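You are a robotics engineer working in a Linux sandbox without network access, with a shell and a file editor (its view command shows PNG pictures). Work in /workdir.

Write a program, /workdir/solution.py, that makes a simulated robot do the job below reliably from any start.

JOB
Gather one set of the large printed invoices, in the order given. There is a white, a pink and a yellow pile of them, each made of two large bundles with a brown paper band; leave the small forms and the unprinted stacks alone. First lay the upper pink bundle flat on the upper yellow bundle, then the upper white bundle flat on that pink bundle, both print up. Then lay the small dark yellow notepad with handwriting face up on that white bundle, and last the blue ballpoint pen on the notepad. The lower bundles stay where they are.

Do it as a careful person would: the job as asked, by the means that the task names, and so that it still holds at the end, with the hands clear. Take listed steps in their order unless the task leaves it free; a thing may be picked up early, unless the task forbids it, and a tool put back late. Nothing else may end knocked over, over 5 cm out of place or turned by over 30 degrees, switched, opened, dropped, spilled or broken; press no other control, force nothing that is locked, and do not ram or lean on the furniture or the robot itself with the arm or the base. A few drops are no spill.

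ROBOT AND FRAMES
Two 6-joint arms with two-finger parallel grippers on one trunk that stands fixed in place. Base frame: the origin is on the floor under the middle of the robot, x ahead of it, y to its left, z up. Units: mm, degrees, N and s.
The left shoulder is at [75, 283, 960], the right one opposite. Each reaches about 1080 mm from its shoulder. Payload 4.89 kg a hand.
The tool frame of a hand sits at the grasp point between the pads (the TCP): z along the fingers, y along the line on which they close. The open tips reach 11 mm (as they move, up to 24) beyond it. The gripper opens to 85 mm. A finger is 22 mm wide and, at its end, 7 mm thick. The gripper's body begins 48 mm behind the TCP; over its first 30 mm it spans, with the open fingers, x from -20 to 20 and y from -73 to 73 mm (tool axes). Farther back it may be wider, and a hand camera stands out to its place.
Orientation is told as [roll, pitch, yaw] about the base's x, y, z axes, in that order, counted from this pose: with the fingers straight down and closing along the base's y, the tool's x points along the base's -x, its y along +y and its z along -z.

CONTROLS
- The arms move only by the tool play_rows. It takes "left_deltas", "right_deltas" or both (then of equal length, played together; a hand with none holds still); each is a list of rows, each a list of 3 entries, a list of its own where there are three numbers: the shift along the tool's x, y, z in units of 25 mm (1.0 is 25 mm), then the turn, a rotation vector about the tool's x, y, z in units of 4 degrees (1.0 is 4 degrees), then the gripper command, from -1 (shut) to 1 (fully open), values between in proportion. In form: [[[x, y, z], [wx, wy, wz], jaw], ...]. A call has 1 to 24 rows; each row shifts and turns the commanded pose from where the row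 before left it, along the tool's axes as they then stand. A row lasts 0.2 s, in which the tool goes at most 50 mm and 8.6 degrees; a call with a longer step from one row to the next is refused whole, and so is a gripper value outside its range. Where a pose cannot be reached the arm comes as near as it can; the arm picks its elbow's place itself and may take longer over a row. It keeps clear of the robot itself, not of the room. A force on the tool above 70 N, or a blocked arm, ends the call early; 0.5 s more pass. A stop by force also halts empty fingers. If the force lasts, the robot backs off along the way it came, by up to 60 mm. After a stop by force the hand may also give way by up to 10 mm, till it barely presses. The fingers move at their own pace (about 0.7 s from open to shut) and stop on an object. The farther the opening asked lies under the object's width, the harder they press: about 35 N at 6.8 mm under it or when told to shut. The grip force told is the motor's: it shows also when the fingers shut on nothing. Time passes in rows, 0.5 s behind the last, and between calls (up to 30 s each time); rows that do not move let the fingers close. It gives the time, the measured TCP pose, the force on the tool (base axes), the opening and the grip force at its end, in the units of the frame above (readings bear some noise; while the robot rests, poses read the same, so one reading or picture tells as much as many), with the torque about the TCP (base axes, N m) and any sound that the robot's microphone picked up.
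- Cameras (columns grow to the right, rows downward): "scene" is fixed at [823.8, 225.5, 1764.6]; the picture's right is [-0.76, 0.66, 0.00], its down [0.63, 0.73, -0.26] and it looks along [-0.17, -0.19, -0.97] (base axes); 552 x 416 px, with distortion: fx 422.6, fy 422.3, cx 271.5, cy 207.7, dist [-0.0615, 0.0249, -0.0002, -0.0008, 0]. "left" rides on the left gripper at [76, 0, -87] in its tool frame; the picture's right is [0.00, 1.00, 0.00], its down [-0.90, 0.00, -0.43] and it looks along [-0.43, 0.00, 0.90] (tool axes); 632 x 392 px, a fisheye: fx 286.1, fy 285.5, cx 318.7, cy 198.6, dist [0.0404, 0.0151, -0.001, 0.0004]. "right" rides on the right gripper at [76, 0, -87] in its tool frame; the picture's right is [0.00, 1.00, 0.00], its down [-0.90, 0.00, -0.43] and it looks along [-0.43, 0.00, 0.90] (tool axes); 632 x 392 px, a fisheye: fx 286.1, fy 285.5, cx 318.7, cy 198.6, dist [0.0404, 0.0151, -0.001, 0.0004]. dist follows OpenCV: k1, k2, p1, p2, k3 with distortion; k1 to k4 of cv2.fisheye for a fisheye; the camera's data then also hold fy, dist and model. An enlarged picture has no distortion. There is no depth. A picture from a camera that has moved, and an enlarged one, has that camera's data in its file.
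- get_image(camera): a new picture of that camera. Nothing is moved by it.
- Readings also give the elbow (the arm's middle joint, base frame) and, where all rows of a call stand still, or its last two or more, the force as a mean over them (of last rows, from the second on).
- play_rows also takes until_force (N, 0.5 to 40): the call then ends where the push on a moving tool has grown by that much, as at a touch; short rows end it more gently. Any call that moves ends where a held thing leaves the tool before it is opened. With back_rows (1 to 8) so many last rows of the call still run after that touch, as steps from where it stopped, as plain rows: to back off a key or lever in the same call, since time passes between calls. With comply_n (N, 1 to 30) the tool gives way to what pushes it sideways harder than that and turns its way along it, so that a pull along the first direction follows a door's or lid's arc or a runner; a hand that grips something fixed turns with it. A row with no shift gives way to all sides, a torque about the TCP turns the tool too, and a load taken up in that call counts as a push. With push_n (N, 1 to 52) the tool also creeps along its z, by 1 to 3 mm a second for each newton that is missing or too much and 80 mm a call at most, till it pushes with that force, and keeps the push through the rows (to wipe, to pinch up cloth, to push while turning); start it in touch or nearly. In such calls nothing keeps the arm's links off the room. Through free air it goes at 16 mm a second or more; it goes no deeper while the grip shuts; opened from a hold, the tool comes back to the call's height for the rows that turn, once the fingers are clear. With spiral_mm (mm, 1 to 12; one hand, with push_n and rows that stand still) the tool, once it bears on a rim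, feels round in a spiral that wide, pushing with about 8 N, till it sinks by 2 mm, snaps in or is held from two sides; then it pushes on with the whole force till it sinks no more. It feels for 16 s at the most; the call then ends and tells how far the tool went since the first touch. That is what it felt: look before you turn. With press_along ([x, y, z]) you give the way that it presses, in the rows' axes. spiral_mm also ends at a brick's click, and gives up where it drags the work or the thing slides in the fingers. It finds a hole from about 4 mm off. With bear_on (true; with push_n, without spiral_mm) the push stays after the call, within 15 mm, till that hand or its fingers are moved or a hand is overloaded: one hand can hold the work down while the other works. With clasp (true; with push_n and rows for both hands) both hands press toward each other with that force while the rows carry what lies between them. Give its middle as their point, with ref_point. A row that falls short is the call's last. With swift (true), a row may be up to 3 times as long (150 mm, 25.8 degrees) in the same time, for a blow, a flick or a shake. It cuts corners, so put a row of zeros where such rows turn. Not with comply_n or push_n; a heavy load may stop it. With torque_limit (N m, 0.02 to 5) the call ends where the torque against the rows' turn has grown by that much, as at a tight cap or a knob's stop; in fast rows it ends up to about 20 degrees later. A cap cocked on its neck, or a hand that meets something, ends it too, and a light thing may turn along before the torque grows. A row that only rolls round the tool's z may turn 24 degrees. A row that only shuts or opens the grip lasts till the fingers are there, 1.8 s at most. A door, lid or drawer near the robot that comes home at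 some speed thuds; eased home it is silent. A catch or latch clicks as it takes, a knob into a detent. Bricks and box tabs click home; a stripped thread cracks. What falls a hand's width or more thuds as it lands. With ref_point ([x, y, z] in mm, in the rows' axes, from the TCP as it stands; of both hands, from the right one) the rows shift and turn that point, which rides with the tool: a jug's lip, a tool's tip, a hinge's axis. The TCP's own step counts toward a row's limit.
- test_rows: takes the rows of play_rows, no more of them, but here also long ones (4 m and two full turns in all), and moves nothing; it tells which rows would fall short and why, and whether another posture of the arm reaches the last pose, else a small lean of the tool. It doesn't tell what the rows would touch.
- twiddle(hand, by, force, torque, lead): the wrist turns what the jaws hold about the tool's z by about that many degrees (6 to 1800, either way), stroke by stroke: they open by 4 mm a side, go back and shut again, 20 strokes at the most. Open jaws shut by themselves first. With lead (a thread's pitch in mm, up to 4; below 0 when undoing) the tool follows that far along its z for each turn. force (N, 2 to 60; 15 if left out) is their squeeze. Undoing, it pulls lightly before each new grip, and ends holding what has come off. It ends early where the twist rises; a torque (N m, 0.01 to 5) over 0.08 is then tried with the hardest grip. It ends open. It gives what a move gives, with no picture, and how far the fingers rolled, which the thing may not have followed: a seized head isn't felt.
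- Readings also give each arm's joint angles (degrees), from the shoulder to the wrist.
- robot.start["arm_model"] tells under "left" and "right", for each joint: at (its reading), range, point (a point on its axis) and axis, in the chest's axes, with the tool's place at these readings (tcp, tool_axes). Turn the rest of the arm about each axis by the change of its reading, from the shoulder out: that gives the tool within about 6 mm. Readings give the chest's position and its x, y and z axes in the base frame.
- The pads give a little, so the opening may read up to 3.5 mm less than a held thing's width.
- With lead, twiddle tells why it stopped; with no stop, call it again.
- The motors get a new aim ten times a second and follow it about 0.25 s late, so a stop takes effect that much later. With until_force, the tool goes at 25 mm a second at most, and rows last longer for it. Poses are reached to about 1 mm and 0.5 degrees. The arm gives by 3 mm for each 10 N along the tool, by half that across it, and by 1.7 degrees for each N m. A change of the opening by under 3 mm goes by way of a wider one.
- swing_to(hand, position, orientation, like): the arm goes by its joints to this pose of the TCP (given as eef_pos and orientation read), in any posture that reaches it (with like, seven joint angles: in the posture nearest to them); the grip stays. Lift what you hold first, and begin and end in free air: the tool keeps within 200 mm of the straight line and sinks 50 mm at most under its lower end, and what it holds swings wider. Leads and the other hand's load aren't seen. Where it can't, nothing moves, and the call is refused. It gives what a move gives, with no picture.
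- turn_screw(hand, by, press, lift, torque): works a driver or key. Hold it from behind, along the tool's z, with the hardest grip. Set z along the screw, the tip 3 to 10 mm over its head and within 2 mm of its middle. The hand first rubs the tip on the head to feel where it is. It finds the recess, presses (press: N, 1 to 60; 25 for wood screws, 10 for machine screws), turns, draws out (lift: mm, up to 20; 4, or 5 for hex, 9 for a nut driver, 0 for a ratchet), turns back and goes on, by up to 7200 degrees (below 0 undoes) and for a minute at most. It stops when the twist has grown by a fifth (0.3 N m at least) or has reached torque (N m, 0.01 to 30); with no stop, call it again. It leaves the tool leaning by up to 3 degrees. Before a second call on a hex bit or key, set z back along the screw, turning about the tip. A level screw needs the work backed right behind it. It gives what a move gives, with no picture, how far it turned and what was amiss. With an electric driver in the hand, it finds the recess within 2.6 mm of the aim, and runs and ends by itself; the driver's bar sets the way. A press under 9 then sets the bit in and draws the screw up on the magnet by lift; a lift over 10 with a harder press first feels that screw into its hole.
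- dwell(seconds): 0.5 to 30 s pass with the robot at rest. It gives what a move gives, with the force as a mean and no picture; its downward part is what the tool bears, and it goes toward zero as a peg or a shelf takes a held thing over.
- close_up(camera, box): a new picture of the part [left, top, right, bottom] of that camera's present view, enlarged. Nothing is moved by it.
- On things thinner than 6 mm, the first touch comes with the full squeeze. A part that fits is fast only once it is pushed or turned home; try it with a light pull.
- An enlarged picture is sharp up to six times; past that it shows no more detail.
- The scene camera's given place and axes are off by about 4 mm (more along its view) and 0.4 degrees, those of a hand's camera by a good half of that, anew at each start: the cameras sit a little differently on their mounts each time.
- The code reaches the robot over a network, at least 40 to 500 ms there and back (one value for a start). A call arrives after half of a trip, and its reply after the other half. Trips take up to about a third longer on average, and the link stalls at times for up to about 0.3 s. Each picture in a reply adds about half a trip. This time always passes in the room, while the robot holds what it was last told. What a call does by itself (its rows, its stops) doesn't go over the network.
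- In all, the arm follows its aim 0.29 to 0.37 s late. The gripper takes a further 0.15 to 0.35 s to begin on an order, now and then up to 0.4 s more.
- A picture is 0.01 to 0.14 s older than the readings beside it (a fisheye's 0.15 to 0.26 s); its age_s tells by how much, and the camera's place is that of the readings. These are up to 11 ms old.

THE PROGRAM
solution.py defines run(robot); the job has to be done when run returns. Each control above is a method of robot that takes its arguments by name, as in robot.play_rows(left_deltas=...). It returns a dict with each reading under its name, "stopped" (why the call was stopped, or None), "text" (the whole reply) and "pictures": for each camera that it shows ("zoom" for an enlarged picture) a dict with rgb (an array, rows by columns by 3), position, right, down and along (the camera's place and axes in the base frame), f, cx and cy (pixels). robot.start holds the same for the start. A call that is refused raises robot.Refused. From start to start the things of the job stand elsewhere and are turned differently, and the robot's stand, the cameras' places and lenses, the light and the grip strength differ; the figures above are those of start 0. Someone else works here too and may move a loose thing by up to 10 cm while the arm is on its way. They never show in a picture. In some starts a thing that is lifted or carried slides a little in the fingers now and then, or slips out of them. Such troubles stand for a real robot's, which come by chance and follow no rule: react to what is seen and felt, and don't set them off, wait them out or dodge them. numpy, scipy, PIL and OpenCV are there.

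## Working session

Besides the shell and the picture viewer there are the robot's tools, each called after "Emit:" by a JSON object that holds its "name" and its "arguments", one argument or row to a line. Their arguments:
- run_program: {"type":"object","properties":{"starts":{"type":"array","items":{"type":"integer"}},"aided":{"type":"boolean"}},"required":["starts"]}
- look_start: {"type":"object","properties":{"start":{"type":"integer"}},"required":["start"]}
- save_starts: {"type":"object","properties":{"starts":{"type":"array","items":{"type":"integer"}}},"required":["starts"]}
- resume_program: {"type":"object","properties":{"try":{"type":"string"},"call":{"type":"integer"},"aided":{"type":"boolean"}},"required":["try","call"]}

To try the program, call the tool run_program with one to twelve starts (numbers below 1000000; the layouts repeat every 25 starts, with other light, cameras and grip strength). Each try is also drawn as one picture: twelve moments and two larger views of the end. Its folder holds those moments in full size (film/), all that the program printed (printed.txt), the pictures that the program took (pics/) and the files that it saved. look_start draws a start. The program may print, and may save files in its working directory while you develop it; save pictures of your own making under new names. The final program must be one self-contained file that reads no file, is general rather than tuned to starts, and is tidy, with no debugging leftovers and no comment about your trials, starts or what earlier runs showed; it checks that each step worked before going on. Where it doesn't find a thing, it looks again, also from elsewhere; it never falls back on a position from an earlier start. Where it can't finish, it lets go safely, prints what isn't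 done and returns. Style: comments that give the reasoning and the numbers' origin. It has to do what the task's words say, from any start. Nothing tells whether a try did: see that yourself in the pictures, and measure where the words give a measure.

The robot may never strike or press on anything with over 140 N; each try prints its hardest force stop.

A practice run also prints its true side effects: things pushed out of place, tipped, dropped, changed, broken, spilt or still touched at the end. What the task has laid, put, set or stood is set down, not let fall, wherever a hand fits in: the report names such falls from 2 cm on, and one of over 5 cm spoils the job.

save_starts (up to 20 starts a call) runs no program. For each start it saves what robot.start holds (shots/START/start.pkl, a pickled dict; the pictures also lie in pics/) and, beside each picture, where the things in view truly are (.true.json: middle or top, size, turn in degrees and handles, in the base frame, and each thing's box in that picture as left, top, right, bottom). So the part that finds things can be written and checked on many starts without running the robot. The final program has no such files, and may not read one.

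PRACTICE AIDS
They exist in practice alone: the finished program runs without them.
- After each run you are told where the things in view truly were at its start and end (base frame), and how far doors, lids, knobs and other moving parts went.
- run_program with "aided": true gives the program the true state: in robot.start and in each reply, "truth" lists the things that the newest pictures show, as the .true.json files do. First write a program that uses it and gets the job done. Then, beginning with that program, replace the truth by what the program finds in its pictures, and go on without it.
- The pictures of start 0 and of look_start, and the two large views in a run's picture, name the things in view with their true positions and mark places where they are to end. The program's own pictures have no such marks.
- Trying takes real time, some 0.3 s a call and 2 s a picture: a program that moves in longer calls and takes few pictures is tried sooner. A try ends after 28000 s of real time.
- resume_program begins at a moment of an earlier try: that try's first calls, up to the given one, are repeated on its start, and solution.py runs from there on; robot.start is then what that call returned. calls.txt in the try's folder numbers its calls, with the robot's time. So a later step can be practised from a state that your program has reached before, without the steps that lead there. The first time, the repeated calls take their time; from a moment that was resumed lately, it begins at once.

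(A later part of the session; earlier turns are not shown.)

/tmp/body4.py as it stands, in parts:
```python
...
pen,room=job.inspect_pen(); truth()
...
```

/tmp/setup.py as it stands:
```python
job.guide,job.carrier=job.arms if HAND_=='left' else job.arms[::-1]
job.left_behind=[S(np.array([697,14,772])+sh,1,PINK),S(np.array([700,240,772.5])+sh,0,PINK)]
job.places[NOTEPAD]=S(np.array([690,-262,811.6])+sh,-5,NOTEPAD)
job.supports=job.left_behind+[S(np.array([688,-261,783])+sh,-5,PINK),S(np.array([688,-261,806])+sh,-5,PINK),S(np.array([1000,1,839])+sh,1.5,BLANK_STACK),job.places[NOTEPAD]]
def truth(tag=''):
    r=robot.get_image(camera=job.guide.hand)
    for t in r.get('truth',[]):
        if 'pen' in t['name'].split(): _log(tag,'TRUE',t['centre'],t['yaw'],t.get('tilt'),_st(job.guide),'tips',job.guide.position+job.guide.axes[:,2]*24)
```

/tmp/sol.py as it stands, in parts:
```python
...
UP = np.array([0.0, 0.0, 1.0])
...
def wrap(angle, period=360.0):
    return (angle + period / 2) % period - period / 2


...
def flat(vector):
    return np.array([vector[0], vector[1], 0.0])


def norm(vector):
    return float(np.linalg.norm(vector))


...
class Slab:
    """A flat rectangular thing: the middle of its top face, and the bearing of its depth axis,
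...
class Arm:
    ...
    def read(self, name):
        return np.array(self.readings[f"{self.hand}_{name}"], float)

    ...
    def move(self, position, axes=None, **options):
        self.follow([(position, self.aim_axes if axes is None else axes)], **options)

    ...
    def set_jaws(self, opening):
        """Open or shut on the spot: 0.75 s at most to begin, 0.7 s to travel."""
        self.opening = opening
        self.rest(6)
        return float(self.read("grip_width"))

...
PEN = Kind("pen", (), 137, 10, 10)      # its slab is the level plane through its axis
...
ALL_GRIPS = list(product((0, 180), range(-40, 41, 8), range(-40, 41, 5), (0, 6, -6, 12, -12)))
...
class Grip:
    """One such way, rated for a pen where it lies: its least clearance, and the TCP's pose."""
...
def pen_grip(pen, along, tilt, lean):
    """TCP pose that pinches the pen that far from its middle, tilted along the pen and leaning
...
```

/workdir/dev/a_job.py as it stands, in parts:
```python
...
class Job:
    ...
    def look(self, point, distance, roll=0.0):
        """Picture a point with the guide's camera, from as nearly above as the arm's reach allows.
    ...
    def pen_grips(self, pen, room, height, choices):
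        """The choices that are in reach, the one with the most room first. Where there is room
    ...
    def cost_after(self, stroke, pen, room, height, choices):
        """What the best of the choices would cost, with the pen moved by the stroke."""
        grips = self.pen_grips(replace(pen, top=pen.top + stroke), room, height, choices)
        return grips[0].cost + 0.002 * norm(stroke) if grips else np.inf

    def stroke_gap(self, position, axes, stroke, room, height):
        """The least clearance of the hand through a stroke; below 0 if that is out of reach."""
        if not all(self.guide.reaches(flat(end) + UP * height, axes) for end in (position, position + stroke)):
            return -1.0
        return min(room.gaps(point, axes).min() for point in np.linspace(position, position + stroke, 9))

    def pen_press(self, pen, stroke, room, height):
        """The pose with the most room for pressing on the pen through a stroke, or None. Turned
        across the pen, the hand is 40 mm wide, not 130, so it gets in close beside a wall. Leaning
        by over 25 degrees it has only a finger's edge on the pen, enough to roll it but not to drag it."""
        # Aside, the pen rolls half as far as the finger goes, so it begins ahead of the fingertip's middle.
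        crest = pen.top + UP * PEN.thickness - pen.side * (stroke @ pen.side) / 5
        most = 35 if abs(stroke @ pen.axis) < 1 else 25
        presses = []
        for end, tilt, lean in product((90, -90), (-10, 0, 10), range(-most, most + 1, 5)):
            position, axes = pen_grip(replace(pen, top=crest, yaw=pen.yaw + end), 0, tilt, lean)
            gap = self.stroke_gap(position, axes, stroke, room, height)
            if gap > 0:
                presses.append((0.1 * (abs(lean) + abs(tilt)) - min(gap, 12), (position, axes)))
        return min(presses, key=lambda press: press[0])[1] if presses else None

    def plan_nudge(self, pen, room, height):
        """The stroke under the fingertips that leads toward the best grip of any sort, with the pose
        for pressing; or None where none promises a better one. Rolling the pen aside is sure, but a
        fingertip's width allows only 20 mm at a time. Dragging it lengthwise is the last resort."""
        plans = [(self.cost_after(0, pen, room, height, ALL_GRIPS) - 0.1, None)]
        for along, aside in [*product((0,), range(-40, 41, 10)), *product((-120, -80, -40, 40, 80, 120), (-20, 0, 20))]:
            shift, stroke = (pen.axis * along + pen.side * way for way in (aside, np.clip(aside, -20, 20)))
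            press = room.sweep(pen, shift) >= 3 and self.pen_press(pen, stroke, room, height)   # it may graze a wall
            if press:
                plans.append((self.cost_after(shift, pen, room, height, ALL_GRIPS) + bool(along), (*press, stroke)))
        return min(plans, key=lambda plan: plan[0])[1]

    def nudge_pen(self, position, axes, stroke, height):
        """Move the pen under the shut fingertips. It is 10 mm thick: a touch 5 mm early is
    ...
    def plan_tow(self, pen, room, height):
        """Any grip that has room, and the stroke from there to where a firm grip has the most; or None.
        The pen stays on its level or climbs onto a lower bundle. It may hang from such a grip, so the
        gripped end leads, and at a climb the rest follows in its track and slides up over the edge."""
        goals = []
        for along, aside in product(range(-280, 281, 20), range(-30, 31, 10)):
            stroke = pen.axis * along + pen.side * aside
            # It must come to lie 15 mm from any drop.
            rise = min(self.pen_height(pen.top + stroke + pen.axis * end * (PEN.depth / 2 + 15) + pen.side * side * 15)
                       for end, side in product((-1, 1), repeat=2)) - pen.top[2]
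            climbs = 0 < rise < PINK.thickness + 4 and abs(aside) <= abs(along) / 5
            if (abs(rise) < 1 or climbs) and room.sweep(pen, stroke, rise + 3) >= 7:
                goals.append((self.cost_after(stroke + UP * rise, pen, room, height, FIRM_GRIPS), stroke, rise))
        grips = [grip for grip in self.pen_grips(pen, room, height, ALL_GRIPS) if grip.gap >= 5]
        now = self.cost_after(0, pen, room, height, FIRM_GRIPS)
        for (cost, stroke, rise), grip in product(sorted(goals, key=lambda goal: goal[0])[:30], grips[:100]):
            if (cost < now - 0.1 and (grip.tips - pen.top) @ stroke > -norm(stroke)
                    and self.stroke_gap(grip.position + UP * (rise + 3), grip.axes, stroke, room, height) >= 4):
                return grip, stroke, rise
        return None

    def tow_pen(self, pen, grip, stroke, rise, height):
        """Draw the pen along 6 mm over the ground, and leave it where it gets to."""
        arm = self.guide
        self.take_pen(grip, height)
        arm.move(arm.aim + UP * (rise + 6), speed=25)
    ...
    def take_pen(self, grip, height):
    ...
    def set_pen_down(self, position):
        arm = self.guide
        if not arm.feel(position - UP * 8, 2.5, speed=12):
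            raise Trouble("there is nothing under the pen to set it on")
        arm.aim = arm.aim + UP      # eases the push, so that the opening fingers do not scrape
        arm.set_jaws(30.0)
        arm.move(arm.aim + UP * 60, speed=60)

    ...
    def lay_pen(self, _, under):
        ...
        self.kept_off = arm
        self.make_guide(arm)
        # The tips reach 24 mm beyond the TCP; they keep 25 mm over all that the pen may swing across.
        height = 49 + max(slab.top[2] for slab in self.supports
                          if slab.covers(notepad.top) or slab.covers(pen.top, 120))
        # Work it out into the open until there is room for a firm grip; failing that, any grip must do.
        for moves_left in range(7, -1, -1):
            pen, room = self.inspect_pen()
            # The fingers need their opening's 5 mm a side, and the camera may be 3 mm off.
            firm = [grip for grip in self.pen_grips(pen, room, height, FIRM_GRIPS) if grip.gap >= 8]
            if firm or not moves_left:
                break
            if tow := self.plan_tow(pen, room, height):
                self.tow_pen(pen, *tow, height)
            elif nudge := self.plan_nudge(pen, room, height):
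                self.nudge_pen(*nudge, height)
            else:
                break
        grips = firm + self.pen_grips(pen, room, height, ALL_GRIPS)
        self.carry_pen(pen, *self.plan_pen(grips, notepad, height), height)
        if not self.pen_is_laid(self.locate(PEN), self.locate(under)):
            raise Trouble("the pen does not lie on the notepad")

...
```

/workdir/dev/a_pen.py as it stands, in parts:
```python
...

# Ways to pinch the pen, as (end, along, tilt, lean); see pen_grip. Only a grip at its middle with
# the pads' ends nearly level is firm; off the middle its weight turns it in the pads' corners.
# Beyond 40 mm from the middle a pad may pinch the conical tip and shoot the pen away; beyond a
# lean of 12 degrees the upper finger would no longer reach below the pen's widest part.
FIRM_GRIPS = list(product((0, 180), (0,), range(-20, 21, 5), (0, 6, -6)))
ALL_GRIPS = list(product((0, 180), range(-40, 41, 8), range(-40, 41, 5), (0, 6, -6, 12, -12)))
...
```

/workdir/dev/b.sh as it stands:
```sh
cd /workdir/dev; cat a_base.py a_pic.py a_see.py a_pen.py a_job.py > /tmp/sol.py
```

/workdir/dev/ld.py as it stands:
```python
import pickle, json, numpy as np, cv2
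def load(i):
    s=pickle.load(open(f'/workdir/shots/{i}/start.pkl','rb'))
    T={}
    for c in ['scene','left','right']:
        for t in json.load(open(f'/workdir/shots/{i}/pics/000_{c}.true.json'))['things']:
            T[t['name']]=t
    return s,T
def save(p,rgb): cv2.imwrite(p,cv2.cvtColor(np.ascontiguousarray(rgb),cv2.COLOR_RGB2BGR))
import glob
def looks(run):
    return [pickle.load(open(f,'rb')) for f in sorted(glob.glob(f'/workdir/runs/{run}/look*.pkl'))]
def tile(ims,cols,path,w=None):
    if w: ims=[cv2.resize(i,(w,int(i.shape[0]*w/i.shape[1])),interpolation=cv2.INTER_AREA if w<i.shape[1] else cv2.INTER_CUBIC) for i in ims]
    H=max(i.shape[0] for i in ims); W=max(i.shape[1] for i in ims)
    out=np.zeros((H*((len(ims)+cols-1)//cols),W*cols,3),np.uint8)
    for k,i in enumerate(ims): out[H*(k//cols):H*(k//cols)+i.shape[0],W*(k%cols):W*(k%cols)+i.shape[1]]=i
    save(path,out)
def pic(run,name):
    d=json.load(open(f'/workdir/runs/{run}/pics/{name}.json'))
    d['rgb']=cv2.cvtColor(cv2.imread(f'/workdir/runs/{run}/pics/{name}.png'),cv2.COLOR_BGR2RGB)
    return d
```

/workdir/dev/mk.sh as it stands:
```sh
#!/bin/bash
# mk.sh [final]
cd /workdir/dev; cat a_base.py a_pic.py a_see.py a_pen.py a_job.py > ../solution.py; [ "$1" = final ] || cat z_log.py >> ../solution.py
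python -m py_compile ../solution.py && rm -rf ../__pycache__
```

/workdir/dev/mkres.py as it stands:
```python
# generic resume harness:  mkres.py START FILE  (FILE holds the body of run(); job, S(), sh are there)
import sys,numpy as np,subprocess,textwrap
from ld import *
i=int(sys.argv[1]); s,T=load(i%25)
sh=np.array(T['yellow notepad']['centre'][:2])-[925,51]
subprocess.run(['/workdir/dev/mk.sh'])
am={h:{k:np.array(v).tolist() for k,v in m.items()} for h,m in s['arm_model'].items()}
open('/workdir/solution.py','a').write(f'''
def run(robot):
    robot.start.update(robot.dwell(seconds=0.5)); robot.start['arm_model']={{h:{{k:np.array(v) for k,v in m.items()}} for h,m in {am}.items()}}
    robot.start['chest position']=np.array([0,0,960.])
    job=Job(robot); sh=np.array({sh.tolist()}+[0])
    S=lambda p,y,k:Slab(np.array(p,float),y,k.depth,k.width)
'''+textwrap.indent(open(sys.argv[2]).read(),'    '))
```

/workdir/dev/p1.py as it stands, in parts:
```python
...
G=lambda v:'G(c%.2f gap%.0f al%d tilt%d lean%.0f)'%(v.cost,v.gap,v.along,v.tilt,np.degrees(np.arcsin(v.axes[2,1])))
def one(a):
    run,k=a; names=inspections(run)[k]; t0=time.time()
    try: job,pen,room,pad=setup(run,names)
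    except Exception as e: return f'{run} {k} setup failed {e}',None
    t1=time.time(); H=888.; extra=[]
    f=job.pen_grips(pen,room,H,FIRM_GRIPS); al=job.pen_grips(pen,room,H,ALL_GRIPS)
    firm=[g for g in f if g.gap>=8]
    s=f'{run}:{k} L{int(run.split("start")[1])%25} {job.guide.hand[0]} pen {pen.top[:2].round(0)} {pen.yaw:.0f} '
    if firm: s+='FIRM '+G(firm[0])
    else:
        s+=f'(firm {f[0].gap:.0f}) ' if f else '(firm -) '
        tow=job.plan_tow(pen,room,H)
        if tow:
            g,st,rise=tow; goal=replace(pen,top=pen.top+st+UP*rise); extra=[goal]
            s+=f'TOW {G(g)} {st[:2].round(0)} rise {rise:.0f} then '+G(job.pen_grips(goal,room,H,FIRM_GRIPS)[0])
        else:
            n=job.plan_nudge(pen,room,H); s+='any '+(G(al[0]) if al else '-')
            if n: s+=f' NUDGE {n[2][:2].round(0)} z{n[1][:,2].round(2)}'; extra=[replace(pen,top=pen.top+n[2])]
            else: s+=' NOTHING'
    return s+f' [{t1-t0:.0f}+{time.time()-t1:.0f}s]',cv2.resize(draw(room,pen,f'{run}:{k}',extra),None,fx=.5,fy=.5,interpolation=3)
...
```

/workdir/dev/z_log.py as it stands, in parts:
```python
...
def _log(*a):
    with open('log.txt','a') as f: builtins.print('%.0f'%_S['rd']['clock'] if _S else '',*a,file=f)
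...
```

```bash
cd /workdir; d=$(ls -d runs/*_start152 | tail -1); echo $d; cat $d/log.txt | grep -v '    fit' | grep -v ' spot \|set_jaws\|check_hold'| cut -c1-150
```

```text
runs/039_start152
397 inspect_pen () -> (S([877.6 134.6 765.8] -179.0), ) 
397  TRUE [879.0, 136.0, 766.0] 1.0 0 left p[876.8  98.8 924.8] F[-1.1  0.1 -0.4] M[0.0, 0.02, -0.02] w84.6 tips [876.8  98.9 900.8]
397 plan_tow (S([877.6 134.6 765.8] -179.0), , 888.0) -> None 
397 plan_nudge (S([877.6 134.6 765.8] -179.0), , 888.0) -> ([879.5 134.8 797.5], z[-0.08, -0.18, -0.98], [-0.3 20.   0. ]) 
419 feel ([879.5 134.8 787.5], 2.5) -> True left p[880.4 134.2 795.1] F[1.  0.  1.4] M[0.02, 0.01, 0.02] w3.9
422 rub ([879.2 154.8 795.1], z[-0.08, -0.18, -0.98], 4.0) -> None left p[880.1 154.6 793.7] F[-0.3  0.1  3.4] M[0.01, 0.0, -0.04] w3.9
443 inspect_pen () -> (S([877.6 145.  765.8] -179.3), ) 
443  TRUE [878.0, 147.0, 764.0] 1.0 123 left p[878.6 110.3 922.5] F[-0.5  0.7 -0.2] M[-0.02, -0.01, -0.01] w85.2 tips [878.5 110.2 898.5]
443 plan_tow (S([877.6 145.  765.8] -179.3), , 888.0) -> (G(c0.60 gap10 [823.7 146.7 788.1] al-40 tilt35 lean-6), [-180.    -2.1    0. ], 11.8) 
459 feel ([823.7 146.7 783.1], 3.0) -> True left p[823.  147.4 787.5] F[ 0.6 -0.2  1.2] M[-0.01, -0.02, -0.02] w19.8
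473 feel ([643.7 144.6 804.7], 3.0) -> False left p[642.3 144.9 806.1] F[-0.7  0.5  0.6] M[-0.01, 0.0, -0.01] w9.6
475 feel ([643.7 144.6 780.1], 2.5) -> True left p[642.3 144.6 800.7] F[ 1.  -0.9 -0.2] M[0.01, -0.03, 0.01] w9.6
497 inspect_pen () -> (S([696.5 138.8 777.5] -178.0), ) 
497  TRUE [698.0, 141.0, 777.0] 2.0 90 left p[693.8 105.3 934.6] F[ 0.  -0.5  0.7] M[0.0, -0.02, 0.02] w85.3 tips [693.8 105.4 910.6]
504 TRIAL 0 0
514 feel ([698.  141.  791.8], 3.0) -> True left p[697.9 142.3 796. ] F[-0.3  0.   1.1] M[0.01, 0.02, 0.0] w20.1
518 pinched TRUE [698.0, 143.0, 777.0] 2.0 90 left p[697.8 142.3 796.3] F[-0.9  0.4  1.2] M[-0.01, 0.0, -0.01] w9.5 tips [697.7 142.3 772.3]
521 lifted TRUE [697.0, 143.0, 869.0] 2.0 90 left p[697.1 142.1 888.8] F[0.2 0.3 0.7] M[-0.01, 0.03, 0.02] w9.5 tips [697.  142.1 864.8]
527 moved TRUE [696.0, 145.0, 868.0] 2.0 90 left p[696.3 143.5 887.8] F[-0.4 -0.7  0.6] M[0.01, -0.02, -0.01] w9.5 tips [696.2 143.6 863.8]
532 feel ([698.  141.  788.8], 2.5) -> True left p[697.5 142.5 796.3] F[1.2 1.2 0.2] M[0.01, -0.01, -0.01] w9.5
538 HELD
540 TRIAL -40 35
551 feel ([643.1 142.1 793.7], 3.0) -> True left p[645.4 141.  798. ] F[ 1.2 -0.6  0.8] M[0.03, -0.03, 0.02] w19.9
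554 pinched TRUE [697.0, 143.0, 777.0] 2.0 90 left p[645.3 141.  798.2] F[0.3 0.1 0.8] M[0.02, -0.05, 0.03] w11.6 tips [659.1 141.4 778.6]
557 STOPPED stopped in row 8 (left hand): the held thing left the tool; the commanded pose is now the measured one left p[646.1 142.7 858.5] F[ 0.1  0
left_eef_pos: [646.1, 142.7, 858.5]
left_orientation: [-0.2, -35.0, 2.1]
left_force: [0.1, 0.0, -0.6]
left_moment: [-0.05, -0.03, 0.0]
left_grip_width: 0.0
left_grasp_force: 28.5
left_joint angles: [17.5, 29.8, 0.0, 116.7, 180.0, 100.9, 16.2]
left_elbow: [258.9, 349.5, 1328.6]
right_eef
557 LOST the left hand did not get to [643. 142. 888.] (stopped in row 8 (left hand): the held thing left the tool; the commanded pose is now the meas
564 TRIAL 0 0
575 feel ([695.  143.  791.8], 3.0) -> True left p[695.7 144.5 796. ] F[0.3 0.4 0.5] M[0.01, 0.04, 0.02] w20.4
578 pinched TRUE [695.0, 145.0, 777.0] 1.0 95 left p[695.8 144.5 796.4] F[0.5 0.6 0.6] M[0.01, -0.02, -0.01] w9.7 tips [695.8 144.5 772.4]
582 lifted TRUE [694.0, 144.0, 869.0] 1.0 95 left p[695.2 142.8 889.1] F[ 0.1 -1.  -0.4] M[-0.04, 0.0, -0.03] w9.7 tips [695.2 142.8 865.1]
587 moved TRUE [695.0, 145.0, 870.0] 1.0 94 left p[695.9 144.2 889.3] F[ 0.  -0.6  0.2] M[-0.02, 0.01, 0.01] w9.7 tips [695.9 144.2 865.3]
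593 feel ([695.  143.  788.8], 2.5) -> True left p[695.5 143.4 796.4] F[ 0.4 -0.4  0.4] M[0.0, -0.01, 0.02] w9.7
599 HELD
602 TRIAL -32 0
612 feel ([663.  143.4 791.8], 3.0) -> True left p[663.5 142.8 795.8] F[ 0.  -0.3  1.7] M[0.01, -0.01, -0.02] w20.4
615 pinched TRUE [695.0, 144.0, 777.0] 2.0 90 left p[663.5 142.8 796.1] F[ 0.5 -0.1  1. ] M[-0.02, -0.01, 0.01] w12.1 tips [663.5 142.8 772.1]
619 lifted TRUE [694.0, 145.0, 868.0] 1.0 90 left p[662.6 144.  887.9] F[-0.5  0.5 -0.1] M[-0.01, 0.01, -0.03] w11.3 tips [662.6 144.  863.9]
624 moved TRUE [694.0, 144.0, 869.0] 1.0 90 left p[662.3 143.5 888.9] F[-0.6 -0.6  0. ] M[-0.03, 0.0, 0.02] w11.3 tips [662.3 143.5 864.9]
630 feel ([663.  143.4 788.8], 2.5) -> True left p[663.4 143.  796.3] F[ 0.1 -0.9  0.8] M[-0.02, 0.04, 0.01] w11.3
635 HELD
638 TRIAL 0 20
648 feel ([686.7 143.9 794.1], 3.0) -> True left p[686.2 144.1 798.3] F[0.5 0.1 1.1] M[0.05, 0.01, 0.02] w20.6
651 pinched TRUE [695.0, 145.0, 777.0] 2.0 90 left p[686.1 144.1 798.4] F[-0.4  0.4 -0.4] M[0.0, 0.0, 0.0] w9.7 tips [694.3 144.3 775.8]
655 lifted TRUE [694.0, 145.0, 866.0] 2.0 90 left p[685.9 143.9 887.9] F[0.2 0.4 0.1] M[0.02, 0.02, 0.0] w9.7 tips [694.1 144.1 865.3]
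661 moved TRUE [695.0, 145.0, 866.0] 1.0 90 left p[686.3 144.5 887.5] F[-0.1 -0.1 -0.9] M[-0.01, -0.02, -0.02] w9.7 tips [694.5 144.7 864.9]
666 feel ([686.7 143.9 791.1], 2.5) -> True left p[686.  143.5 798.5] F[-0.7  0.4  0.7] M[0.03, 0.03, -0.03] w9.7
672 HELD
675 TRIAL 0 0
685 feel ([694.  145.  791.8], 3.0) -> True left p[696.5 144.3 796.1] F[0.3 0.4 1.1] M[0.04, -0.02, -0.02] w20.5
688 pinched TRUE [694.0, 145.0, 777.0] 1.0 89 left p[696.5 144.3 796.4] F[-0.1  0.   2. ] M[0.0, 0.01, 0.01] w9.6 tips [696.5 144.3 772.4]
692 lifted TRUE [693.0, 145.0, 868.0] 1.0 89 left p[694.9 144.3 887.1] F[ 0.1  0.9 -0.3] M[0.01, -0.02, 0.0] w9.6 tips [694.9 144.3 863.1]
697 moved TRUE [694.0, 145.0, 869.0] 1.0 89 left p[695.5 144.3 888.1] F[ 0.6 -0.2 -0.7] M[0.0, -0.02, 0.0] w9.6 tips [695.5 144.4 864.1]
703 feel ([694.  145.  788.8], 2.5) -> True left p[695.5 144.1 796.3] F[-0.2 -0.4 -0.3] M[0.02, 0.08, -0.05] w9.6
708 HELD
711 TRIAL -40 35
722 feel ([639.1 144.1 793.7], 3.0) -> True left p[641.1 144.  798. ] F[-0.1 -0.3  1.3] M[0.01, -0.03, 0.01] w20.3
725 pinched TRUE [694.0, 145.0, 777.0] 1.0 91 left p[640.9 143.9 798.3] F[-0.1  0.3  0.9] M[-0.01, -0.04, -0.02] w12.4 tips [654.8 144.2 778.7]
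728 STOPPED stopped in row 9 (left hand): the held thing left the tool; the commanded pose is now the measured one left p[641.4 144.2 873. ] F[0.9 0.8
left_eef_pos: [641.4, 144.2, 873.0]
left_orientation: [0.1, -35.3, 1.2]
left_force: [0.9, 0.8, 0.1]
left_moment: [-0.01, -0.02, 0.01]
left_grip_width: 0.0
left_grasp_force: 25.9
left_joint angles: [17.5, 27.7, 0.0, 117.5, 179.0, 100.7, 15.4]
left_elbow: [244.7, 353.4, 1335.0]
right_eef_
728 LOST the left hand did not get to [639. 144. 888.] (stopped in row 9 (left hand): the held thing left the tool; the commanded pose is now the meas
736 TRIAL -32 0
746 feel ([662.  144.4 791.8], 3.0) -> True left p[663.5 144.6 796.3] F[0.  0.1 0.9] M[0.03, 0.03, 0.03] w20.5
749 pinched TRUE [694.0, 145.0, 777.0] 1.0 90 left p[663.4 144.6 796.5] F[-0.6  0.1  0.4] M[0.02, -0.01, 0.01] w11.6 tips [663.4 144.5 772.5]
753 lifted TRUE [695.0, 145.0, 869.0] 1.0 90 left p[664.6 144.3 888.5] F[0.1 0.8 1. ] M[0.0, -0.03, -0.01] w11.6 tips [664.6 144.2 864.5]
758 moved TRUE [695.0, 144.0, 868.0] 1.0 89 left p[664.5 143.1 887.7] F[-0.1 -0.8 -0.4] M[0.03, -0.03, 0.02] w11.6 tips [664.6 143.1 863.7]
764 feel ([662.  144.4 788.8], 2.5) -> True left p[663.6 144.  796.2] F[ 0.  -0.2  0.7] M[-0.01, 0.0, 0.01] w11.6
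769 HELD
772 TRIAL 0 0
783 feel ([694.  145.  791.8], 3.0) -> True left p[695.  144.  795.8] F[0.6 0.  1.4] M[0.01, 0.02, 0.02] w19.9
786 pinched TRUE [694.0, 145.0, 777.0] 1.0 90 left p[695. 144. 796.] F[-0.3  0.4  0.3] M[0.02, 0.04, -0.02] w9.5 tips [695. 144. 772.]
790 lifted TRUE [694.0, 144.0, 869.0] 1.0 90 left p[695.1 143.3 888.2] F[0.3 0.9 0.5] M[0.01, 0.01, 0.0] w9.5 tips [695.1 143.3 864.2]
795 moved TRUE [694.0, 144.0, 869.0] 1.0 90 left p[695.6 143.2 888.7] F[0.4 0.3 0.2] M[-0.03, -0.02, 0.01] w9.5 tips [695.6 143.2 864.7]
800 feel ([694.  145.  788.8], 2.5) -> True left p[695.  143.3 796.4] F[ 0.7 -0.1  0.5] M[-0.01, 0.02, -0.02] w9.5
806 HELD
809 TRIAL 0 20
819 feel ([685.7 144.9 794.1], 3.0) -> True left p[685.8 145.  798.2] F[ 0.7 -0.3  1. ] M[0.02, 0.0, -0.02] w20.0
822 pinched TRUE [694.0, 147.0, 777.0] 1.0 90 left p[685.  145.4 798.8] F[ 0.2 -0.2  0.3] M[-0.01, 0.07, -0.02] w9.6 tips [693.2 145.5 776.2]
826 lifted TRUE [695.0, 146.0, 866.0] 1.0 90 left p[685.8 144.7 887.5] F[-0.3 -0.5  0.2] M[-0.01, 0.0, -0.02] w9.6 tips [694.  144.8 864.9]
831 moved TRUE [694.0, 146.0, 866.0] 1.0 90 left p[685.2 144.8 887.8] F[ 0.1  0.2 -1. ] M[-0.02, -0.02, 0.0] w9.6 tips [693.4 145.  865.3]
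837 feel ([685.7 144.9 791.1], 2.5) -> True left p[684.8 145.1 798.5] F[-0.2  0.4  0.2] M[0.0, -0.01, -0.03] w9.6
842 HELD
```

```bash
cd /workdir/dev
python - <<'EOF'
s=open('a_job.py').read()
def rep(a,b):
    global s
    assert s.count(a)==1,(s.count(a),a)
    s=s.replace(a,b)
rep('''                goals.append((self.cost_after(stroke + UP * rise, pen, room, height, FIRM_GRIPS), stroke, rise))
''','''                # Rated higher up after a climb, or the bundle itself would seem to crowd the fingertips.
                goals.append((self.cost_after(stroke + UP * 2 * rise, pen, room, height, FIRM_GRIPS), stroke, rise))
''')
rep('''            # The fingers need their opening's 5 mm a side, and the camera may be 3 mm off.
            firm = [grip for grip in self.pen_grips(pen, room, height, FIRM_GRIPS) if grip.gap >= 8]
            if firm or not moves_left:
''','''            # The camera may be 3 mm off, so that much clearance may just do; 8 mm is safe.
            firm = [grip for grip in self.pen_grips(pen, room, height, FIRM_GRIPS) if grip.gap >= 3]
            if (firm and firm[0].gap >= 8) or not moves_left:
''')
open('a_job.py','w').write(s)
s=open('a_pen.py').read()
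rep("FIRM_GRIPS = list(product((0, 180), (0,), range(-20, 21, 5), (0, 6, -6)))","FIRM_GRIPS = list(product((0, 180), (0, 16, -16), range(-20, 21, 10), (0, 6, -6)))")
rep("Only a grip at its middle with\n# the pads' ends nearly level is firm; off the middle its weight turns it in the pads' corners.","Only a grip near its middle with\n# the pads' ends nearly level is firm; otherwise its weight twists it out of the pads' corners.")
open('a_pen.py','w').write(s)
s=open('p1.py').read()
rep("firm=[g for g in f if g.gap>=8]","firm=[g for g in f if g.gap>=3]")
rep("if firm: s+=","if firm and firm[0].gap>=8: s+=")
rep("G(job.pen_grips(goal,room,H,FIRM_GRIPS)[0])","G(job.pen_grips(replace(goal,top=goal.top+UP*rise),room,H,FIRM_GRIPS)[0])")
open('p1.py','w').write(s)
EOF
sh b.sh; time python p1.py 031/150 031/151 031/152:0,1,2,3,4 031/153:* 031/154 031/155 031/156 031/157:0,1,6,8,9 031/159:* 025/75 025/76 025/77 025/78:* 025/79 025/80 025/81 025/82 025/83 025/84 013/40 013/41 013/42 013/43 013/44 013/45 024/7:0,5,6,7,8
```

```text
031_start150:0 L0 l pen [876. 247.] 95 FIRM G(c0.55 gap9 al16 tilt-20 lean6) [3+0s]
031_start151:0 L1 l pen [936. 218.] -182 (firm -5) TOW G(c0.39 gap15 al-40 tilt35 lean0) [-180.   -4.] rise 12 then G(c0.06 gap14 al0 tilt0 lean0) [3+2s]
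031_start152:0 L2 l pen [878. 134.] -179 (firm -12) any G(c2.30 gap-2 al-40 tilt35 lean-12) NUDGE [-0. 20.] z[-0.08 -0.18 -0.98] [3+5s]
031_start152:1 L2 l pen [877. 142.] -179 (firm -10) TOW G(c0.74 gap7 al-40 tilt35 lean-6) [-180.   -2.] rise 12 then G(c0.06 gap14 al0 tilt0 lean0) [3+2s]
031_start152:2 L2 l pen [877. 144.] -179 (firm -10) TOW G(c0.73 gap8 al-40 tilt35 lean-6) [-180.   -2.] rise 12 then G(c0.06 gap14 al0 tilt0 lean0) [4+2s]
031_start152:3 L2 l pen [878. 141.] -179 (firm -10) TOW G(c0.85 gap8 al-40 tilt35 lean-6) [-180.   -3.] rise 12 then G(c0.06 gap14 al0 tilt0 lean0) [3+1s]
031_start152:4 L2 l pen [860. 124.] -178 (firm -6) TOW G(c0.52 gap9 al-40 tilt30 lean0) [-160.   -6.] rise 12 then G(c0.06 gap14 al0 tilt0 lean0) [3+1s]
031_start153:0 L3 l pen [860. 229.] 90 (firm -1) any G(c1.37 gap-0 al-32 tilt0 lean6) NUDGE [20. -0.] z[ 0.   -0.5  -0.87] [3+10s]
031_start153:1 L3 l pen [871. 230.] 90 FIRM G(c0.34 gap11 al16 tilt-10 lean0) [3+0s]
031_start154:0 L4 l pen [934. 152.] 171 (firm -6) TOW G(c0.39 gap12 al-40 tilt35 lean0) [-179.   17.] rise 12 then G(c0.06 gap14 al0 tilt0 lean0) [3+2s]
031_start155:0 L5 l pen [940. 211.] 177 (firm 3) TOW G(c0.53 gap12 al-40 tilt35 lean0) [-200.   10.] rise 12 then G(c0.06 gap14 al0 tilt0 lean0) [3+2s]
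031_start156:0 L6 l pen [822. 213.] 74 (firm -3) TOW G(c0.25 gap14 al32 tilt-15 lean0) [ 6. 19.] rise 0 then G(c0.18 gap17 al16 tilt-10 lean0) [3+2s]
031_start157:0 L7 l pen [975. 133.] 0 (firm -15) any G(c1.54 gap3 al-40 tilt35 lean-12) NUDGE [ 0. 20.] z[ 0.25 -0.17 -0.95] [3+3s]
031_start157:1 L7 l pen [1044.  132.] 0 (firm -) any G(c26.39 gap-12 al-40 tilt20 lean-12) NUDGE [ 0. 20.] z[ 0.49 -0.17 -0.85] [3+2s]
031_start157:6 L7 l pen [1027.  132.] 1 (firm -) any G(c7.30 gap-5 al-40 tilt30 lean-12) NUDGE [-0. 20.] z[ 0.5  -0.17 -0.85] [2+2s]
031_start157:8 L7 l pen [1012.  128.] 1 (firm -12) any G(c10.04 gap-4 al-40 tilt40 lean-12) NUDGE [-40.  -1.] z[ 0.42 -0.16 -0.89] [2+2s]
031_start157:9 L7 l pen [980. 127.] 2 (firm -10) any G(c4.79 gap-4 al-40 tilt35 lean-12) NUDGE [-0. 10.] z[ 0.34 -0.16 -0.93] [2+2s]
031_start159:0 L9 l pen [927. 184.] -2 (firm -3) any G(c1.59 gap4 al-40 tilt35 lean-12) NUDGE [ 1. 20.] z[ 0.08 -0.18 -0.98] [2+5s]
031_start159:1 L9 l pen [928. 191.] -2 (firm -11) TOW G(c1.05 gap6 al-40 tilt35 lean-12) [-180.    6.] rise 12 then G(c0.06 gap14 al0 tilt0 lean0) [3+2s]
031_start159:2 L9 l pen [928. 213.] 0 (firm -4) TOW G(c0.37 gap15 al-40 tilt35 lean0) [-180.    0.] rise 12 then G(c0.06 gap14 al0 tilt0 lean0) [3+1s]
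025_start75:0 L0 l pen [876. 247.] 94 FIRM G(c0.52 gap9 al16 tilt-20 lean6) [3+0s]
025_start76:0 L1 l pen [936. 219.] -182 (firm -5) TOW G(c0.40 gap15 al-40 tilt35 lean0) [-180.   -4.] rise 12 then G(c0.06 gap14 al0 tilt0 lean0) [2+2s]
025_start77:0 L2 l pen [877. 134.] -179 (firm -12) any G(c1.56 gap4 al-40 tilt35 lean-12) NUDGE [-0. 20.] z[ 0.   -0.17 -0.98] [3+5s]
025_start78:0 L3 l pen [861. 226.] 90 (firm -1) any G(c1.38 gap-0 al-32 tilt0 lean6) NUDGE [20. -0.] z[ 0.   -0.5  -0.87] [3+9s]
025_start78:1 L3 l pen [868. 227.] 90 (firm 7) any G(c0.50 gap7 al16 tilt-10 lean0) NUDGE [10. -0.] z[ 0.17 -0.56 -0.81] [3+12s]
025_start78:2 L3 l pen [878. 227.] 90 FIRM G(c0.18 gap17 al16 tilt-10 lean0) [3+0s]
025_start79:0 L4 l pen [934. 149.] 172 (firm -5) TOW G(c0.33 gap14 al-40 tilt35 lean0) [-180.   15.] rise 12 then G(c0.06 gap14 al0 tilt0 lean0) [2+2s]
025_start80:0 L5 l pen [940. 214.] 177 (firm 1) TOW G(c0.62 gap12 al-40 tilt35 lean-6) [-200.   10.] rise 12 then G(c0.06 gap14 al0 tilt0 lean0) [3+2s]
025_start81:0 L6 l pen [825. 212.] 74 (firm -1) TOW G(c0.25 gap18 al40 tilt-10 lean0) [ 6. 19.] rise 0 then G(c0.22 gap17 al16 tilt-10 lean0) [3+1s]
025_start82:0 L7 l pen [975. 135.] 0 (firm -12) TOW G(c0.80 gap8 al-40 tilt35 lean-6) [-180.    0.] rise 12 then G(c0.06 gap14 al0 tilt0 lean0) [3+1s]
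025_start83:0 L8 l pen [923. 257.] 90 FIRM G(c0.67 gap9 al16 tilt-20 lean6) [3+0s]
025_start84:0 L9 l pen [929. 182.] -2 (firm -4) TOW G(c0.74 gap6 al-40 tilt35 lean-6) [-180.    6.] rise 12 then G(c0.06 gap14 al0 tilt0 lean0) [3+2s]
013_start40:0 L15 l pen [922. 214.] 74 (firm -1) TOW G(c0.59 gap16 al32 tilt-10 lean-12) [ 1. 41.] rise 0 then G(c0.20 gap12 al0 tilt-10 lean0) [3+1s]
013_start41:0 L16 l pen [923. 162.] 74 (firm -0) TOW G(c0.28 gap20 al40 tilt-10 lean-6) [ 6. 19.] rise 0 then G(c0.24 gap19 al16 tilt-20 lean-6) [3+1s]
013_start42:0 L17 l pen [873. 113.] 74 (firm 2) TOW G(c0.75 gap13 al-40 tilt-5 lean12) [ 1. 41.] rise 0 then G(c0.20 gap12 al0 tilt-10 lean0) [3+1s]
013_start43:0 L18 l pen [871. 211.] 74 (firm 4) TOW G(c0.24 gap20 al40 tilt-10 lean0) [ 5. 19.] rise 0 then G(c0.19 gap18 al16 tilt-20 lean0) [3+1s]
013_start44:0 L19 l pen [871. 163.] 75 (firm 0) TOW G(c0.23 gap20 al40 tilt-10 lean0) [ 5. 19.] rise 0 then G(c0.19 gap18 al16 tilt-20 lean0) [3+1s]
013_start45:0 L20 l pen [873. 212.] 74 (firm 2) TOW G(c0.24 gap19 al40 tilt-10 lean0) [ 6. 19.] rise 0 then G(c0.19 gap17 al16 tilt-20 lean0) [3+2s]
024_start7:0 L7 l pen [921.  58.] -86 (firm -17) any G(c1.94 gap2 al40 tilt-40 lean-12) NOTHING [3+2s]
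024_start7 5 setup failed list index out of range
024_start7 6 setup failed list index out of range
024_start7 7 setup failed list index out of range
024_start7 8 setup failed list index out of range
real	1m46.229s
user	3m8.107s
sys	0m17.310s
```

```bash
cd /workdir/dev; python - <<'EOF'
s=open('a_job.py').read()
def rep(a,b):
    global s
    assert s.count(a)==1,(s.count(a),a)
    s=s.replace(a,b)
rep('''"""The least clearance of the hand through a stroke; below 0 if that is out of reach."""''','''"""The least clearance of the hand through a stroke; none at all if that is out of reach."""''')
rep("            return -1.0\n","            return -np.inf\n")
rep('''        # Aside, the pen rolls half as far as the finger goes, so it begins ahead of the fingertip's middle.
        crest = pen.top + UP * PEN.thickness - pen.side * (stroke @ pen.side) / 5
''','''        # Aside, the pen rolls half as far as the finger goes, and must end 4 mm within its half width of 11.
        aside = round(stroke @ pen.side)
        crest = pen.top + UP * PEN.thickness + pen.side * (7 * np.sign(aside) - aside / 2)
''')
rep('''        plans = [(self.cost_after(0, pen, room, height, ALL_GRIPS) - 0.1, None)]
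''','''        now, plans = self.cost_after(0, pen, room, height, ALL_GRIPS), []
''')
rep('''            if press:
                plans.append((self.cost_after(shift, pen, room, height, ALL_GRIPS) + bool(along), (*press, stroke)))
        return min(plans, key=lambda plan: plan[0])[1]
''','''            if press and (cost := self.cost_after(shift, pen, room, height, ALL_GRIPS)) < now - 0.1:
                plans.append((cost + bool(along), (*press, stroke)))
        return min(plans, key=lambda plan: plan[0])[1] if plans else None
''')
rep('''"""Any grip that has room, and the stroke from there to where a firm grip has the most; or None.''','''"""A grip of any sort, and the stroke with it to where a firm grip has the most room; or None.''')
rep('''        grips = [grip for grip in self.pen_grips(pen, room, height, ALL_GRIPS) if grip.gap >= 5]
        now = self.cost_after(0, pen, room, height, FIRM_GRIPS)
        for (cost, stroke, rise), grip in product(sorted(goals, key=lambda goal: goal[0])[:30], grips[:100]):
            if (cost < now - 0.1 and (grip.tips - pen.top) @ stroke > -norm(stroke)
                    and self.stroke_gap(grip.position + UP * (rise + 3), grip.axes, stroke, room, height) >= 4):
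                return grip, stroke, rise
        return None
''','''        now = self.cost_after(0, pen, room, height, FIRM_GRIPS)
        goals = sorted((goal for goal in goals if goal[0] < now - 0.1), key=lambda goal: goal[0])
        grips = self.pen_grips(pen, room, height, ALL_GRIPS)
        grips = [grip for grip in grips[:100] if grip.cost < grips[0].cost + 0.4]
        for (_, stroke, rise), grip in product(goals[:30], grips):
            leads = (grip.tips - pen.top) @ stroke > -norm(stroke)
            towing = grip.position + UP * (rise + 3)
            if leads and self.stroke_gap(towing, grip.axes, stroke, room, height) > min(grip.gap, 5) - 1:
                return grip, stroke, rise
        return None
''')
rep('''            if tow := self.plan_tow(pen, room, height):
                self.tow_pen(pen, *tow, height)
            elif nudge := self.plan_nudge(pen, room, height):
                self.nudge_pen(*nudge, height)
            else:
''','''            tow = self.plan_tow(pen, room, height)
            nudge = (not tow or tow[0].gap < 5) and self.plan_nudge(pen, room, height)
            if nudge:
                self.nudge_pen(*nudge, height)
            elif tow:
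                self.tow_pen(pen, *tow, height)
            else:
''')
open('a_job.py','w').write(s)
s=open('p1.py').read()
rep('''        if tow:
''','''        n=(not tow or tow[0].gap<5) and job.plan_nudge(pen,room,H)
        if tow and not n:
''')
rep("n=job.plan_nudge(pen,room,H); s+=","s+=")
open('p1.py','w').write(s)
EOF
sh b.sh; time python p1.py 031/152:0,1 031/153:* 031/156 031/157:0,1,6,8,9 031/159:* 025/78:* 025/84 013/40 013/42 024/7:* 023/7:0,1,2
grep -n . ../runs/039_start152/calls.txt | awk '$2>474 && $2<505' | cut -c1-40 | tr '\n' ' '
```

```text
031_start152:0 L2 l pen [878. 134.] -179 (firm -12) any G(c2.30 gap-2 al-40 tilt35 lean-12) NUDGE [-0. 20.] z[-0.08 -0.18 -0.98] [3+4s]
031_start152:1 L2 l pen [877. 142.] -179 (firm -10) TOW G(c0.74 gap7 al-40 tilt35 lean-6) [-180.   -2.] rise 12 then G(c0.06 gap14 al0 tilt0 lean0) [3+1s]
031_start153:0 L3 l pen [860. 229.] 90 (firm -1) any G(c1.37 gap-0 al-32 tilt0 lean6) NUDGE [20. -0.] z[ 0.   -0.57 -0.82] [2+8s]
031_start153:1 L3 l pen [871. 230.] 90 FIRM G(c0.34 gap11 al16 tilt-10 lean0) [2+0s]
031_start156:0 L6 l pen [822. 213.] 74 (firm -3) TOW G(c0.25 gap14 al32 tilt-15 lean0) [ 6. 19.] rise 0 then G(c0.18 gap17 al16 tilt-10 lean0) [2+1s]
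031_start157:0 L7 l pen [975. 133.] 0 (firm -15) any G(c1.54 gap3 al-40 tilt35 lean-12) NUDGE [ 0. 20.] z[ 0.25 -0.17 -0.95] [2+3s]
031_start157:1 L7 l pen [1044.  132.] 0 (firm -) any G(c26.39 gap-12 al-40 tilt20 lean-12) NUDGE [ 0. 20.] z[ 0.49 -0.17 -0.85] [2+2s]
031_start157:6 L7 l pen [1027.  132.] 1 (firm -) any G(c7.30 gap-5 al-40 tilt30 lean-12) NUDGE [-0. 20.] z[ 0.5  -0.17 -0.85] [2+2s]
031_start157:8 L7 l pen [1012.  128.] 1 (firm -12) any G(c10.04 gap-4 al-40 tilt40 lean-12) NUDGE [-0. 10.] z[ 0.42 -0.16 -0.89] [2+2s]
031_start157:9 L7 l pen [980. 127.] 2 (firm -10) any G(c4.79 gap-4 al-40 tilt35 lean-12) NUDGE [-0. 10.] z[ 0.42 -0.16 -0.89] [2+2s]
031_start159:0 L9 l pen [927. 184.] -2 (firm -3) any G(c1.59 gap4 al-40 tilt35 lean-12) NUDGE [ 1. 20.] z[ 0.08 -0.18 -0.98] [2+6s]
031_start159:1 L9 l pen [928. 191.] -2 (firm -11) TOW G(c1.05 gap6 al-40 tilt35 lean-12) [-180.    6.] rise 12 then G(c0.06 gap14 al0 tilt0 lean0) [2+2s]
031_start159:2 L9 l pen [928. 213.] 0 (firm -4) TOW G(c0.37 gap15 al-40 tilt35 lean0) [-180.    0.] rise 12 then G(c0.06 gap14 al0 tilt0 lean0) [2+1s]
025_start78:0 L3 l pen [861. 226.] 90 (firm -1) any G(c1.38 gap-0 al-32 tilt0 lean6) NUDGE [20. -0.] z[ 0.   -0.57 -0.82] [3+9s]
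025_start78:1 L3 l pen [868. 227.] 90 (firm 7) any G(c0.50 gap7 al16 tilt-10 lean0) NUDGE [10. -0.] z[ 0.17 -0.56 -0.81] [3+8s]
025_start78:2 L3 l pen [878. 227.] 90 FIRM G(c0.18 gap17 al16 tilt-10 lean0) [3+0s]
025_start84:0 L9 l pen [929. 182.] -2 (firm -4) TOW G(c0.74 gap6 al-40 tilt35 lean-6) [-180.    6.] rise 12 then G(c0.06 gap14 al0 tilt0 lean0) [2+1s]
013_start40:0 L15 l pen [922. 214.] 74 (firm -1) TOW G(c0.59 gap16 al32 tilt-10 lean-12) [ 1. 41.] rise 0 then G(c0.20 gap12 al0 tilt-10 lean0) [2+1s]
013_start42:0 L17 l pen [873. 113.] 74 (firm 2) TOW G(c0.29 gap16 al32 tilt-15 lean0) [ 6. 19.] rise 0 then G(c0.24 gap16 al16 tilt-10 lean0) [3+1s]
024_start7:0 L7 l pen [921.  58.] -86 (firm -17) TOW G(c1.94 gap2 al40 tilt-40 lean-12) [-4. 60.] rise 0 then G(c0.91 gap6 al0 tilt20 lean6) [3+2s]
024_start7:1 L7 l pen [921.  71.] -86 (firm -16) any G(c1.04 gap5 al40 tilt-35 lean-6) NUDGE [-3. 40.] z[ 0.2  -0.32 -0.93] [2+3s]
024_start7:2 L7 l pen [920.  96.] -86 (firm -1) TOW G(c0.68 gap7 al40 tilt-15 lean0) [-1. 20.] rise 0 then G(c0.63 gap7 al16 tilt-20 lean0) [3+1s]
024_start7 3 setup failed list index out of range
024_start7 4 setup failed list index out of range
024_start7 5 setup failed list index out of range
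024_start7 6 setup failed list index out of range
024_start7 7 setup failed list index out of range
024_start7 8 setup failed list index out of range
024_start7 9 setup failed list index out of range
024_start7 10 setup failed list index out of range
023_start7:0 L7 l pen [976. 132.] 0 (firm -14) any G(c1.52 gap3 al-40 tilt35 lean-12) NUDGE [ 0. 20.] z[ 0.25 -0.17 -0.95] [2+3s]
023_start7:1 L7 l pen [977. 143.] 0 (firm -11) TOW G(c0.72 gap8 al-40 tilt35 lean-6) [-180.    0.] rise 12 then G(c0.06 gap14 al0 tilt0 lean0) [2+2s]
023_start7:2 L7 r pen [914.  17.] -80 (firm -) any G(c21.68 gap-11 al-32 tilt-20 lean12) NOTHING [2+1s]
174:174 475.4 s play_rows 175:175 478.2 s play_rows 176:176 480.9 s play_rows 177:177 484.3 s play_rows 178:178 484.7 s get_image 179:179 489.1 s play_rows 180:180 489.5 s get_image 181:181 495.8 s play_rows 182:182 497.1 s play_rows 183:183 497.5 s get_image 184:184 500.1 s get_image 185:185 504.2 s play_rows 186:186 504.6 s get_image 
real	1m5.135s
user	1m54.815s
sys	0m9.459s
```

```bash
cd /workdir/dev; (echo "HAND_='left'"; cat /tmp/setup.py; cat <<'EOF'
job.places[PEN]=pen=Slab(np.array([698.,141,777.5]),0,137,10)
arm=job.guide; H=888.
def true_pen():
    r=robot.get_image(camera=job.guide.hand)
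    t=[t for t in r['truth'] if 'pen' in t['name'].split()][0]
    return replace(pen,top=np.array([*t['centre'][:2],pen.top[2]]),yaw=t['yaw']+180)
for along,tilt,lean in [(-16,20,6),(16,-20,6),(-16,20,-6),(16,-20,-6),(-16,20,0),(-16,10,6),(-16,20,6),(16,-20,-6)]:
    job.look(pen.top,250); p=true_pen(); p=replace(p,yaw=wrap(p.yaw,180))
    g=Grip(0,0,*pen_grip(p,along,tilt,lean),along,tilt); _log('TRIAL',along,tilt,lean)
    try:
        job.take_pen(g,H); truth('pinched')
        arm.move(flat(arm.aim)+UP*H,speed=60); truth('lifted')
        arm.move(arm.aim+[0,-60,0],speed=130); arm.move(arm.aim+[0,60,0],speed=130); truth('moved')
        arm.move(g.position+UP*10,speed=100); job.set_pen_down(g.position); _log('HELD')
    except Trouble as t:
        _log('LOST',t); arm.set_jaws(30.); arm.move(flat(arm.aim)+UP*930)
EOF
) > /tmp/body6.py; python mkres.py 152 /tmp/body6.py
```

```text
(no output)
```

Emit:
{"name": "resume_program", "arguments": {
  "try": "039_start152",
  "call": 176,
  "aided": true
}}

```text
start 152: the program ran to its end; ended at 751 s after 125 calls; force stops 0; side effects: blue ballpoint pen was let fall 5 cm into its place; picture: runs/040_start152/film.png
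truly, at the start (base frame, mm): banded pink invoice bundle 01257 middle [646.0, -37.0, 777.0], turned -89.0 degrees; banded yellow invoice bundle 01257 middle [638.0, -313.0, 777.0], turned -96.0 degrees; banded white invoice bundle 01257 middle [652.0, 191.0, 778.0], turned -90.0 degrees; yellow notepad middle [875.0, 1.0, 842.0], turned -90.0 degrees; blue ballpoint pen middle [879.0, 136.0, 766.0], turned 1.0 degrees; banded yellow invoice bundle 01401 middle [639.0, -312.0, 766.0], turned -96.0 degrees; banded white invoice bundle 01401 middle [650.0, 190.0, 766.0], turned -90.0 degrees; banded pink invoice bundle 01401 middle [647.0, -36.0, 766.0], turned -89.0 degrees; small clear cup middle [872.0, 212.0, 778.0], turned -90.0 degrees; gathered invoice stack middle [655.0, -568.0, 784.0], turned -96.0 degrees; face-down pink sheet 01248 middle [662.0, -574.0, 793.0], its own corners [[513.0, -668.0, 793.0], [533.0, -453.0, 793.0], [811.0, -480.0, 793.0], [790.0, -695.0, 793.0]], 100% lying open; gathered invoice stack middle [648.0, -562.0, 768.0], turned -97.0 degrees; face-down yellow sheet 01249 middle [666.0, -597.0, 794.0], its own corners [[506.0, -671.0, 794.0], [554.0, -461.0, 793.0], [826.0, -523.0, 793.0], [777.0, -734.0, 792.0]], 100% lying open; face-down pink sheet 01249 middle [653.0, -603.0, 794.0], its own corners [[493.0, -677.0, 794.0], [541.0, -467.0, 794.0], [813.0, -529.0, 794.0], [764.0, -740.0, 792.0]], 100% lying open; green rag middle [956.0, 380.0, 776.0], its own corners [[857.0, 519.0, 763.0], [865.0, 246.0, 761.0], [1063.0, 266.0, 761.0], [1056.0, 509.0, 761.0]], 56% lying open; grey card box lid middle [948.0, -144.0, 809.0], turned -91.0 degrees
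truly, at the end (base frame, mm): banded pink invoice bundle 01257 middle [639.0, -312.0, 788.0], turned -95.0 degrees; banded yellow invoice bundle 01257 middle [639.0, -313.0, 777.0], turned -95.0 degrees; banded white invoice bundle 01257 middle [640.0, -311.0, 800.0], turned -95.0 degrees; yellow notepad middle [644.0, -311.0, 809.0], turned -96.0 degrees; blue ballpoint pen middle [685.0, 144.0, 777.0], turned 3.0 degrees; banded white invoice bundle 01401 middle [650.0, 190.0, 766.0], turned -90.0 degrees; small clear cup middle [872.0, 212.0, 778.0], turned -90.0 degrees; banded pink invoice bundle 01401 middle [647.0, -36.0, 766.0], turned -89.0 degrees; taped paper box middle [956.0, 9.0, 789.0], turned -92.0 degrees; blank yellow paper stack middle [952.0, -50.0, 836.0], turned -88.0 degrees; white paper stack middle [949.0, -54.0, 825.0], turned -89.0 degrees; grey rag middle [982.0, 331.0, 762.0], its own corners [[900.0, 388.0, 761.0], [919.0, 253.0, 761.0], [1069.0, 275.0, 762.0], [1041.0, 411.0, 761.0]], 92% lying open; green rag middle [956.0, 380.0, 776.0], its own corners [[857.0, 519.0, 763.0], [865.0, 246.0, 761.0], [1063.0, 266.0, 761.0], [1056.0, 509.0, 761.0]], 56% lying open; blank white slip stack middle [622.0, -759.0, 776.0], turned -98.0 degrees; topmost face-down pink sheet 01250 middle [671.0, -670.0, 794.0], its own corners [[509.0, -741.0, 793.0], [562.0, -532.0, 795.0], [832.0, -599.0, 794.0], [780.0, -809.0, 790.0]], 100% lying open; face-down yellow sheet 01250 middle [670.0, -669.0, 794.0], its own corners [[509.0, -740.0, 793.0], [561.0, -531.0, 795.0], [832.0, -598.0, 794.0], [780.0, -808.0, 790.0]], 100% lying open
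```

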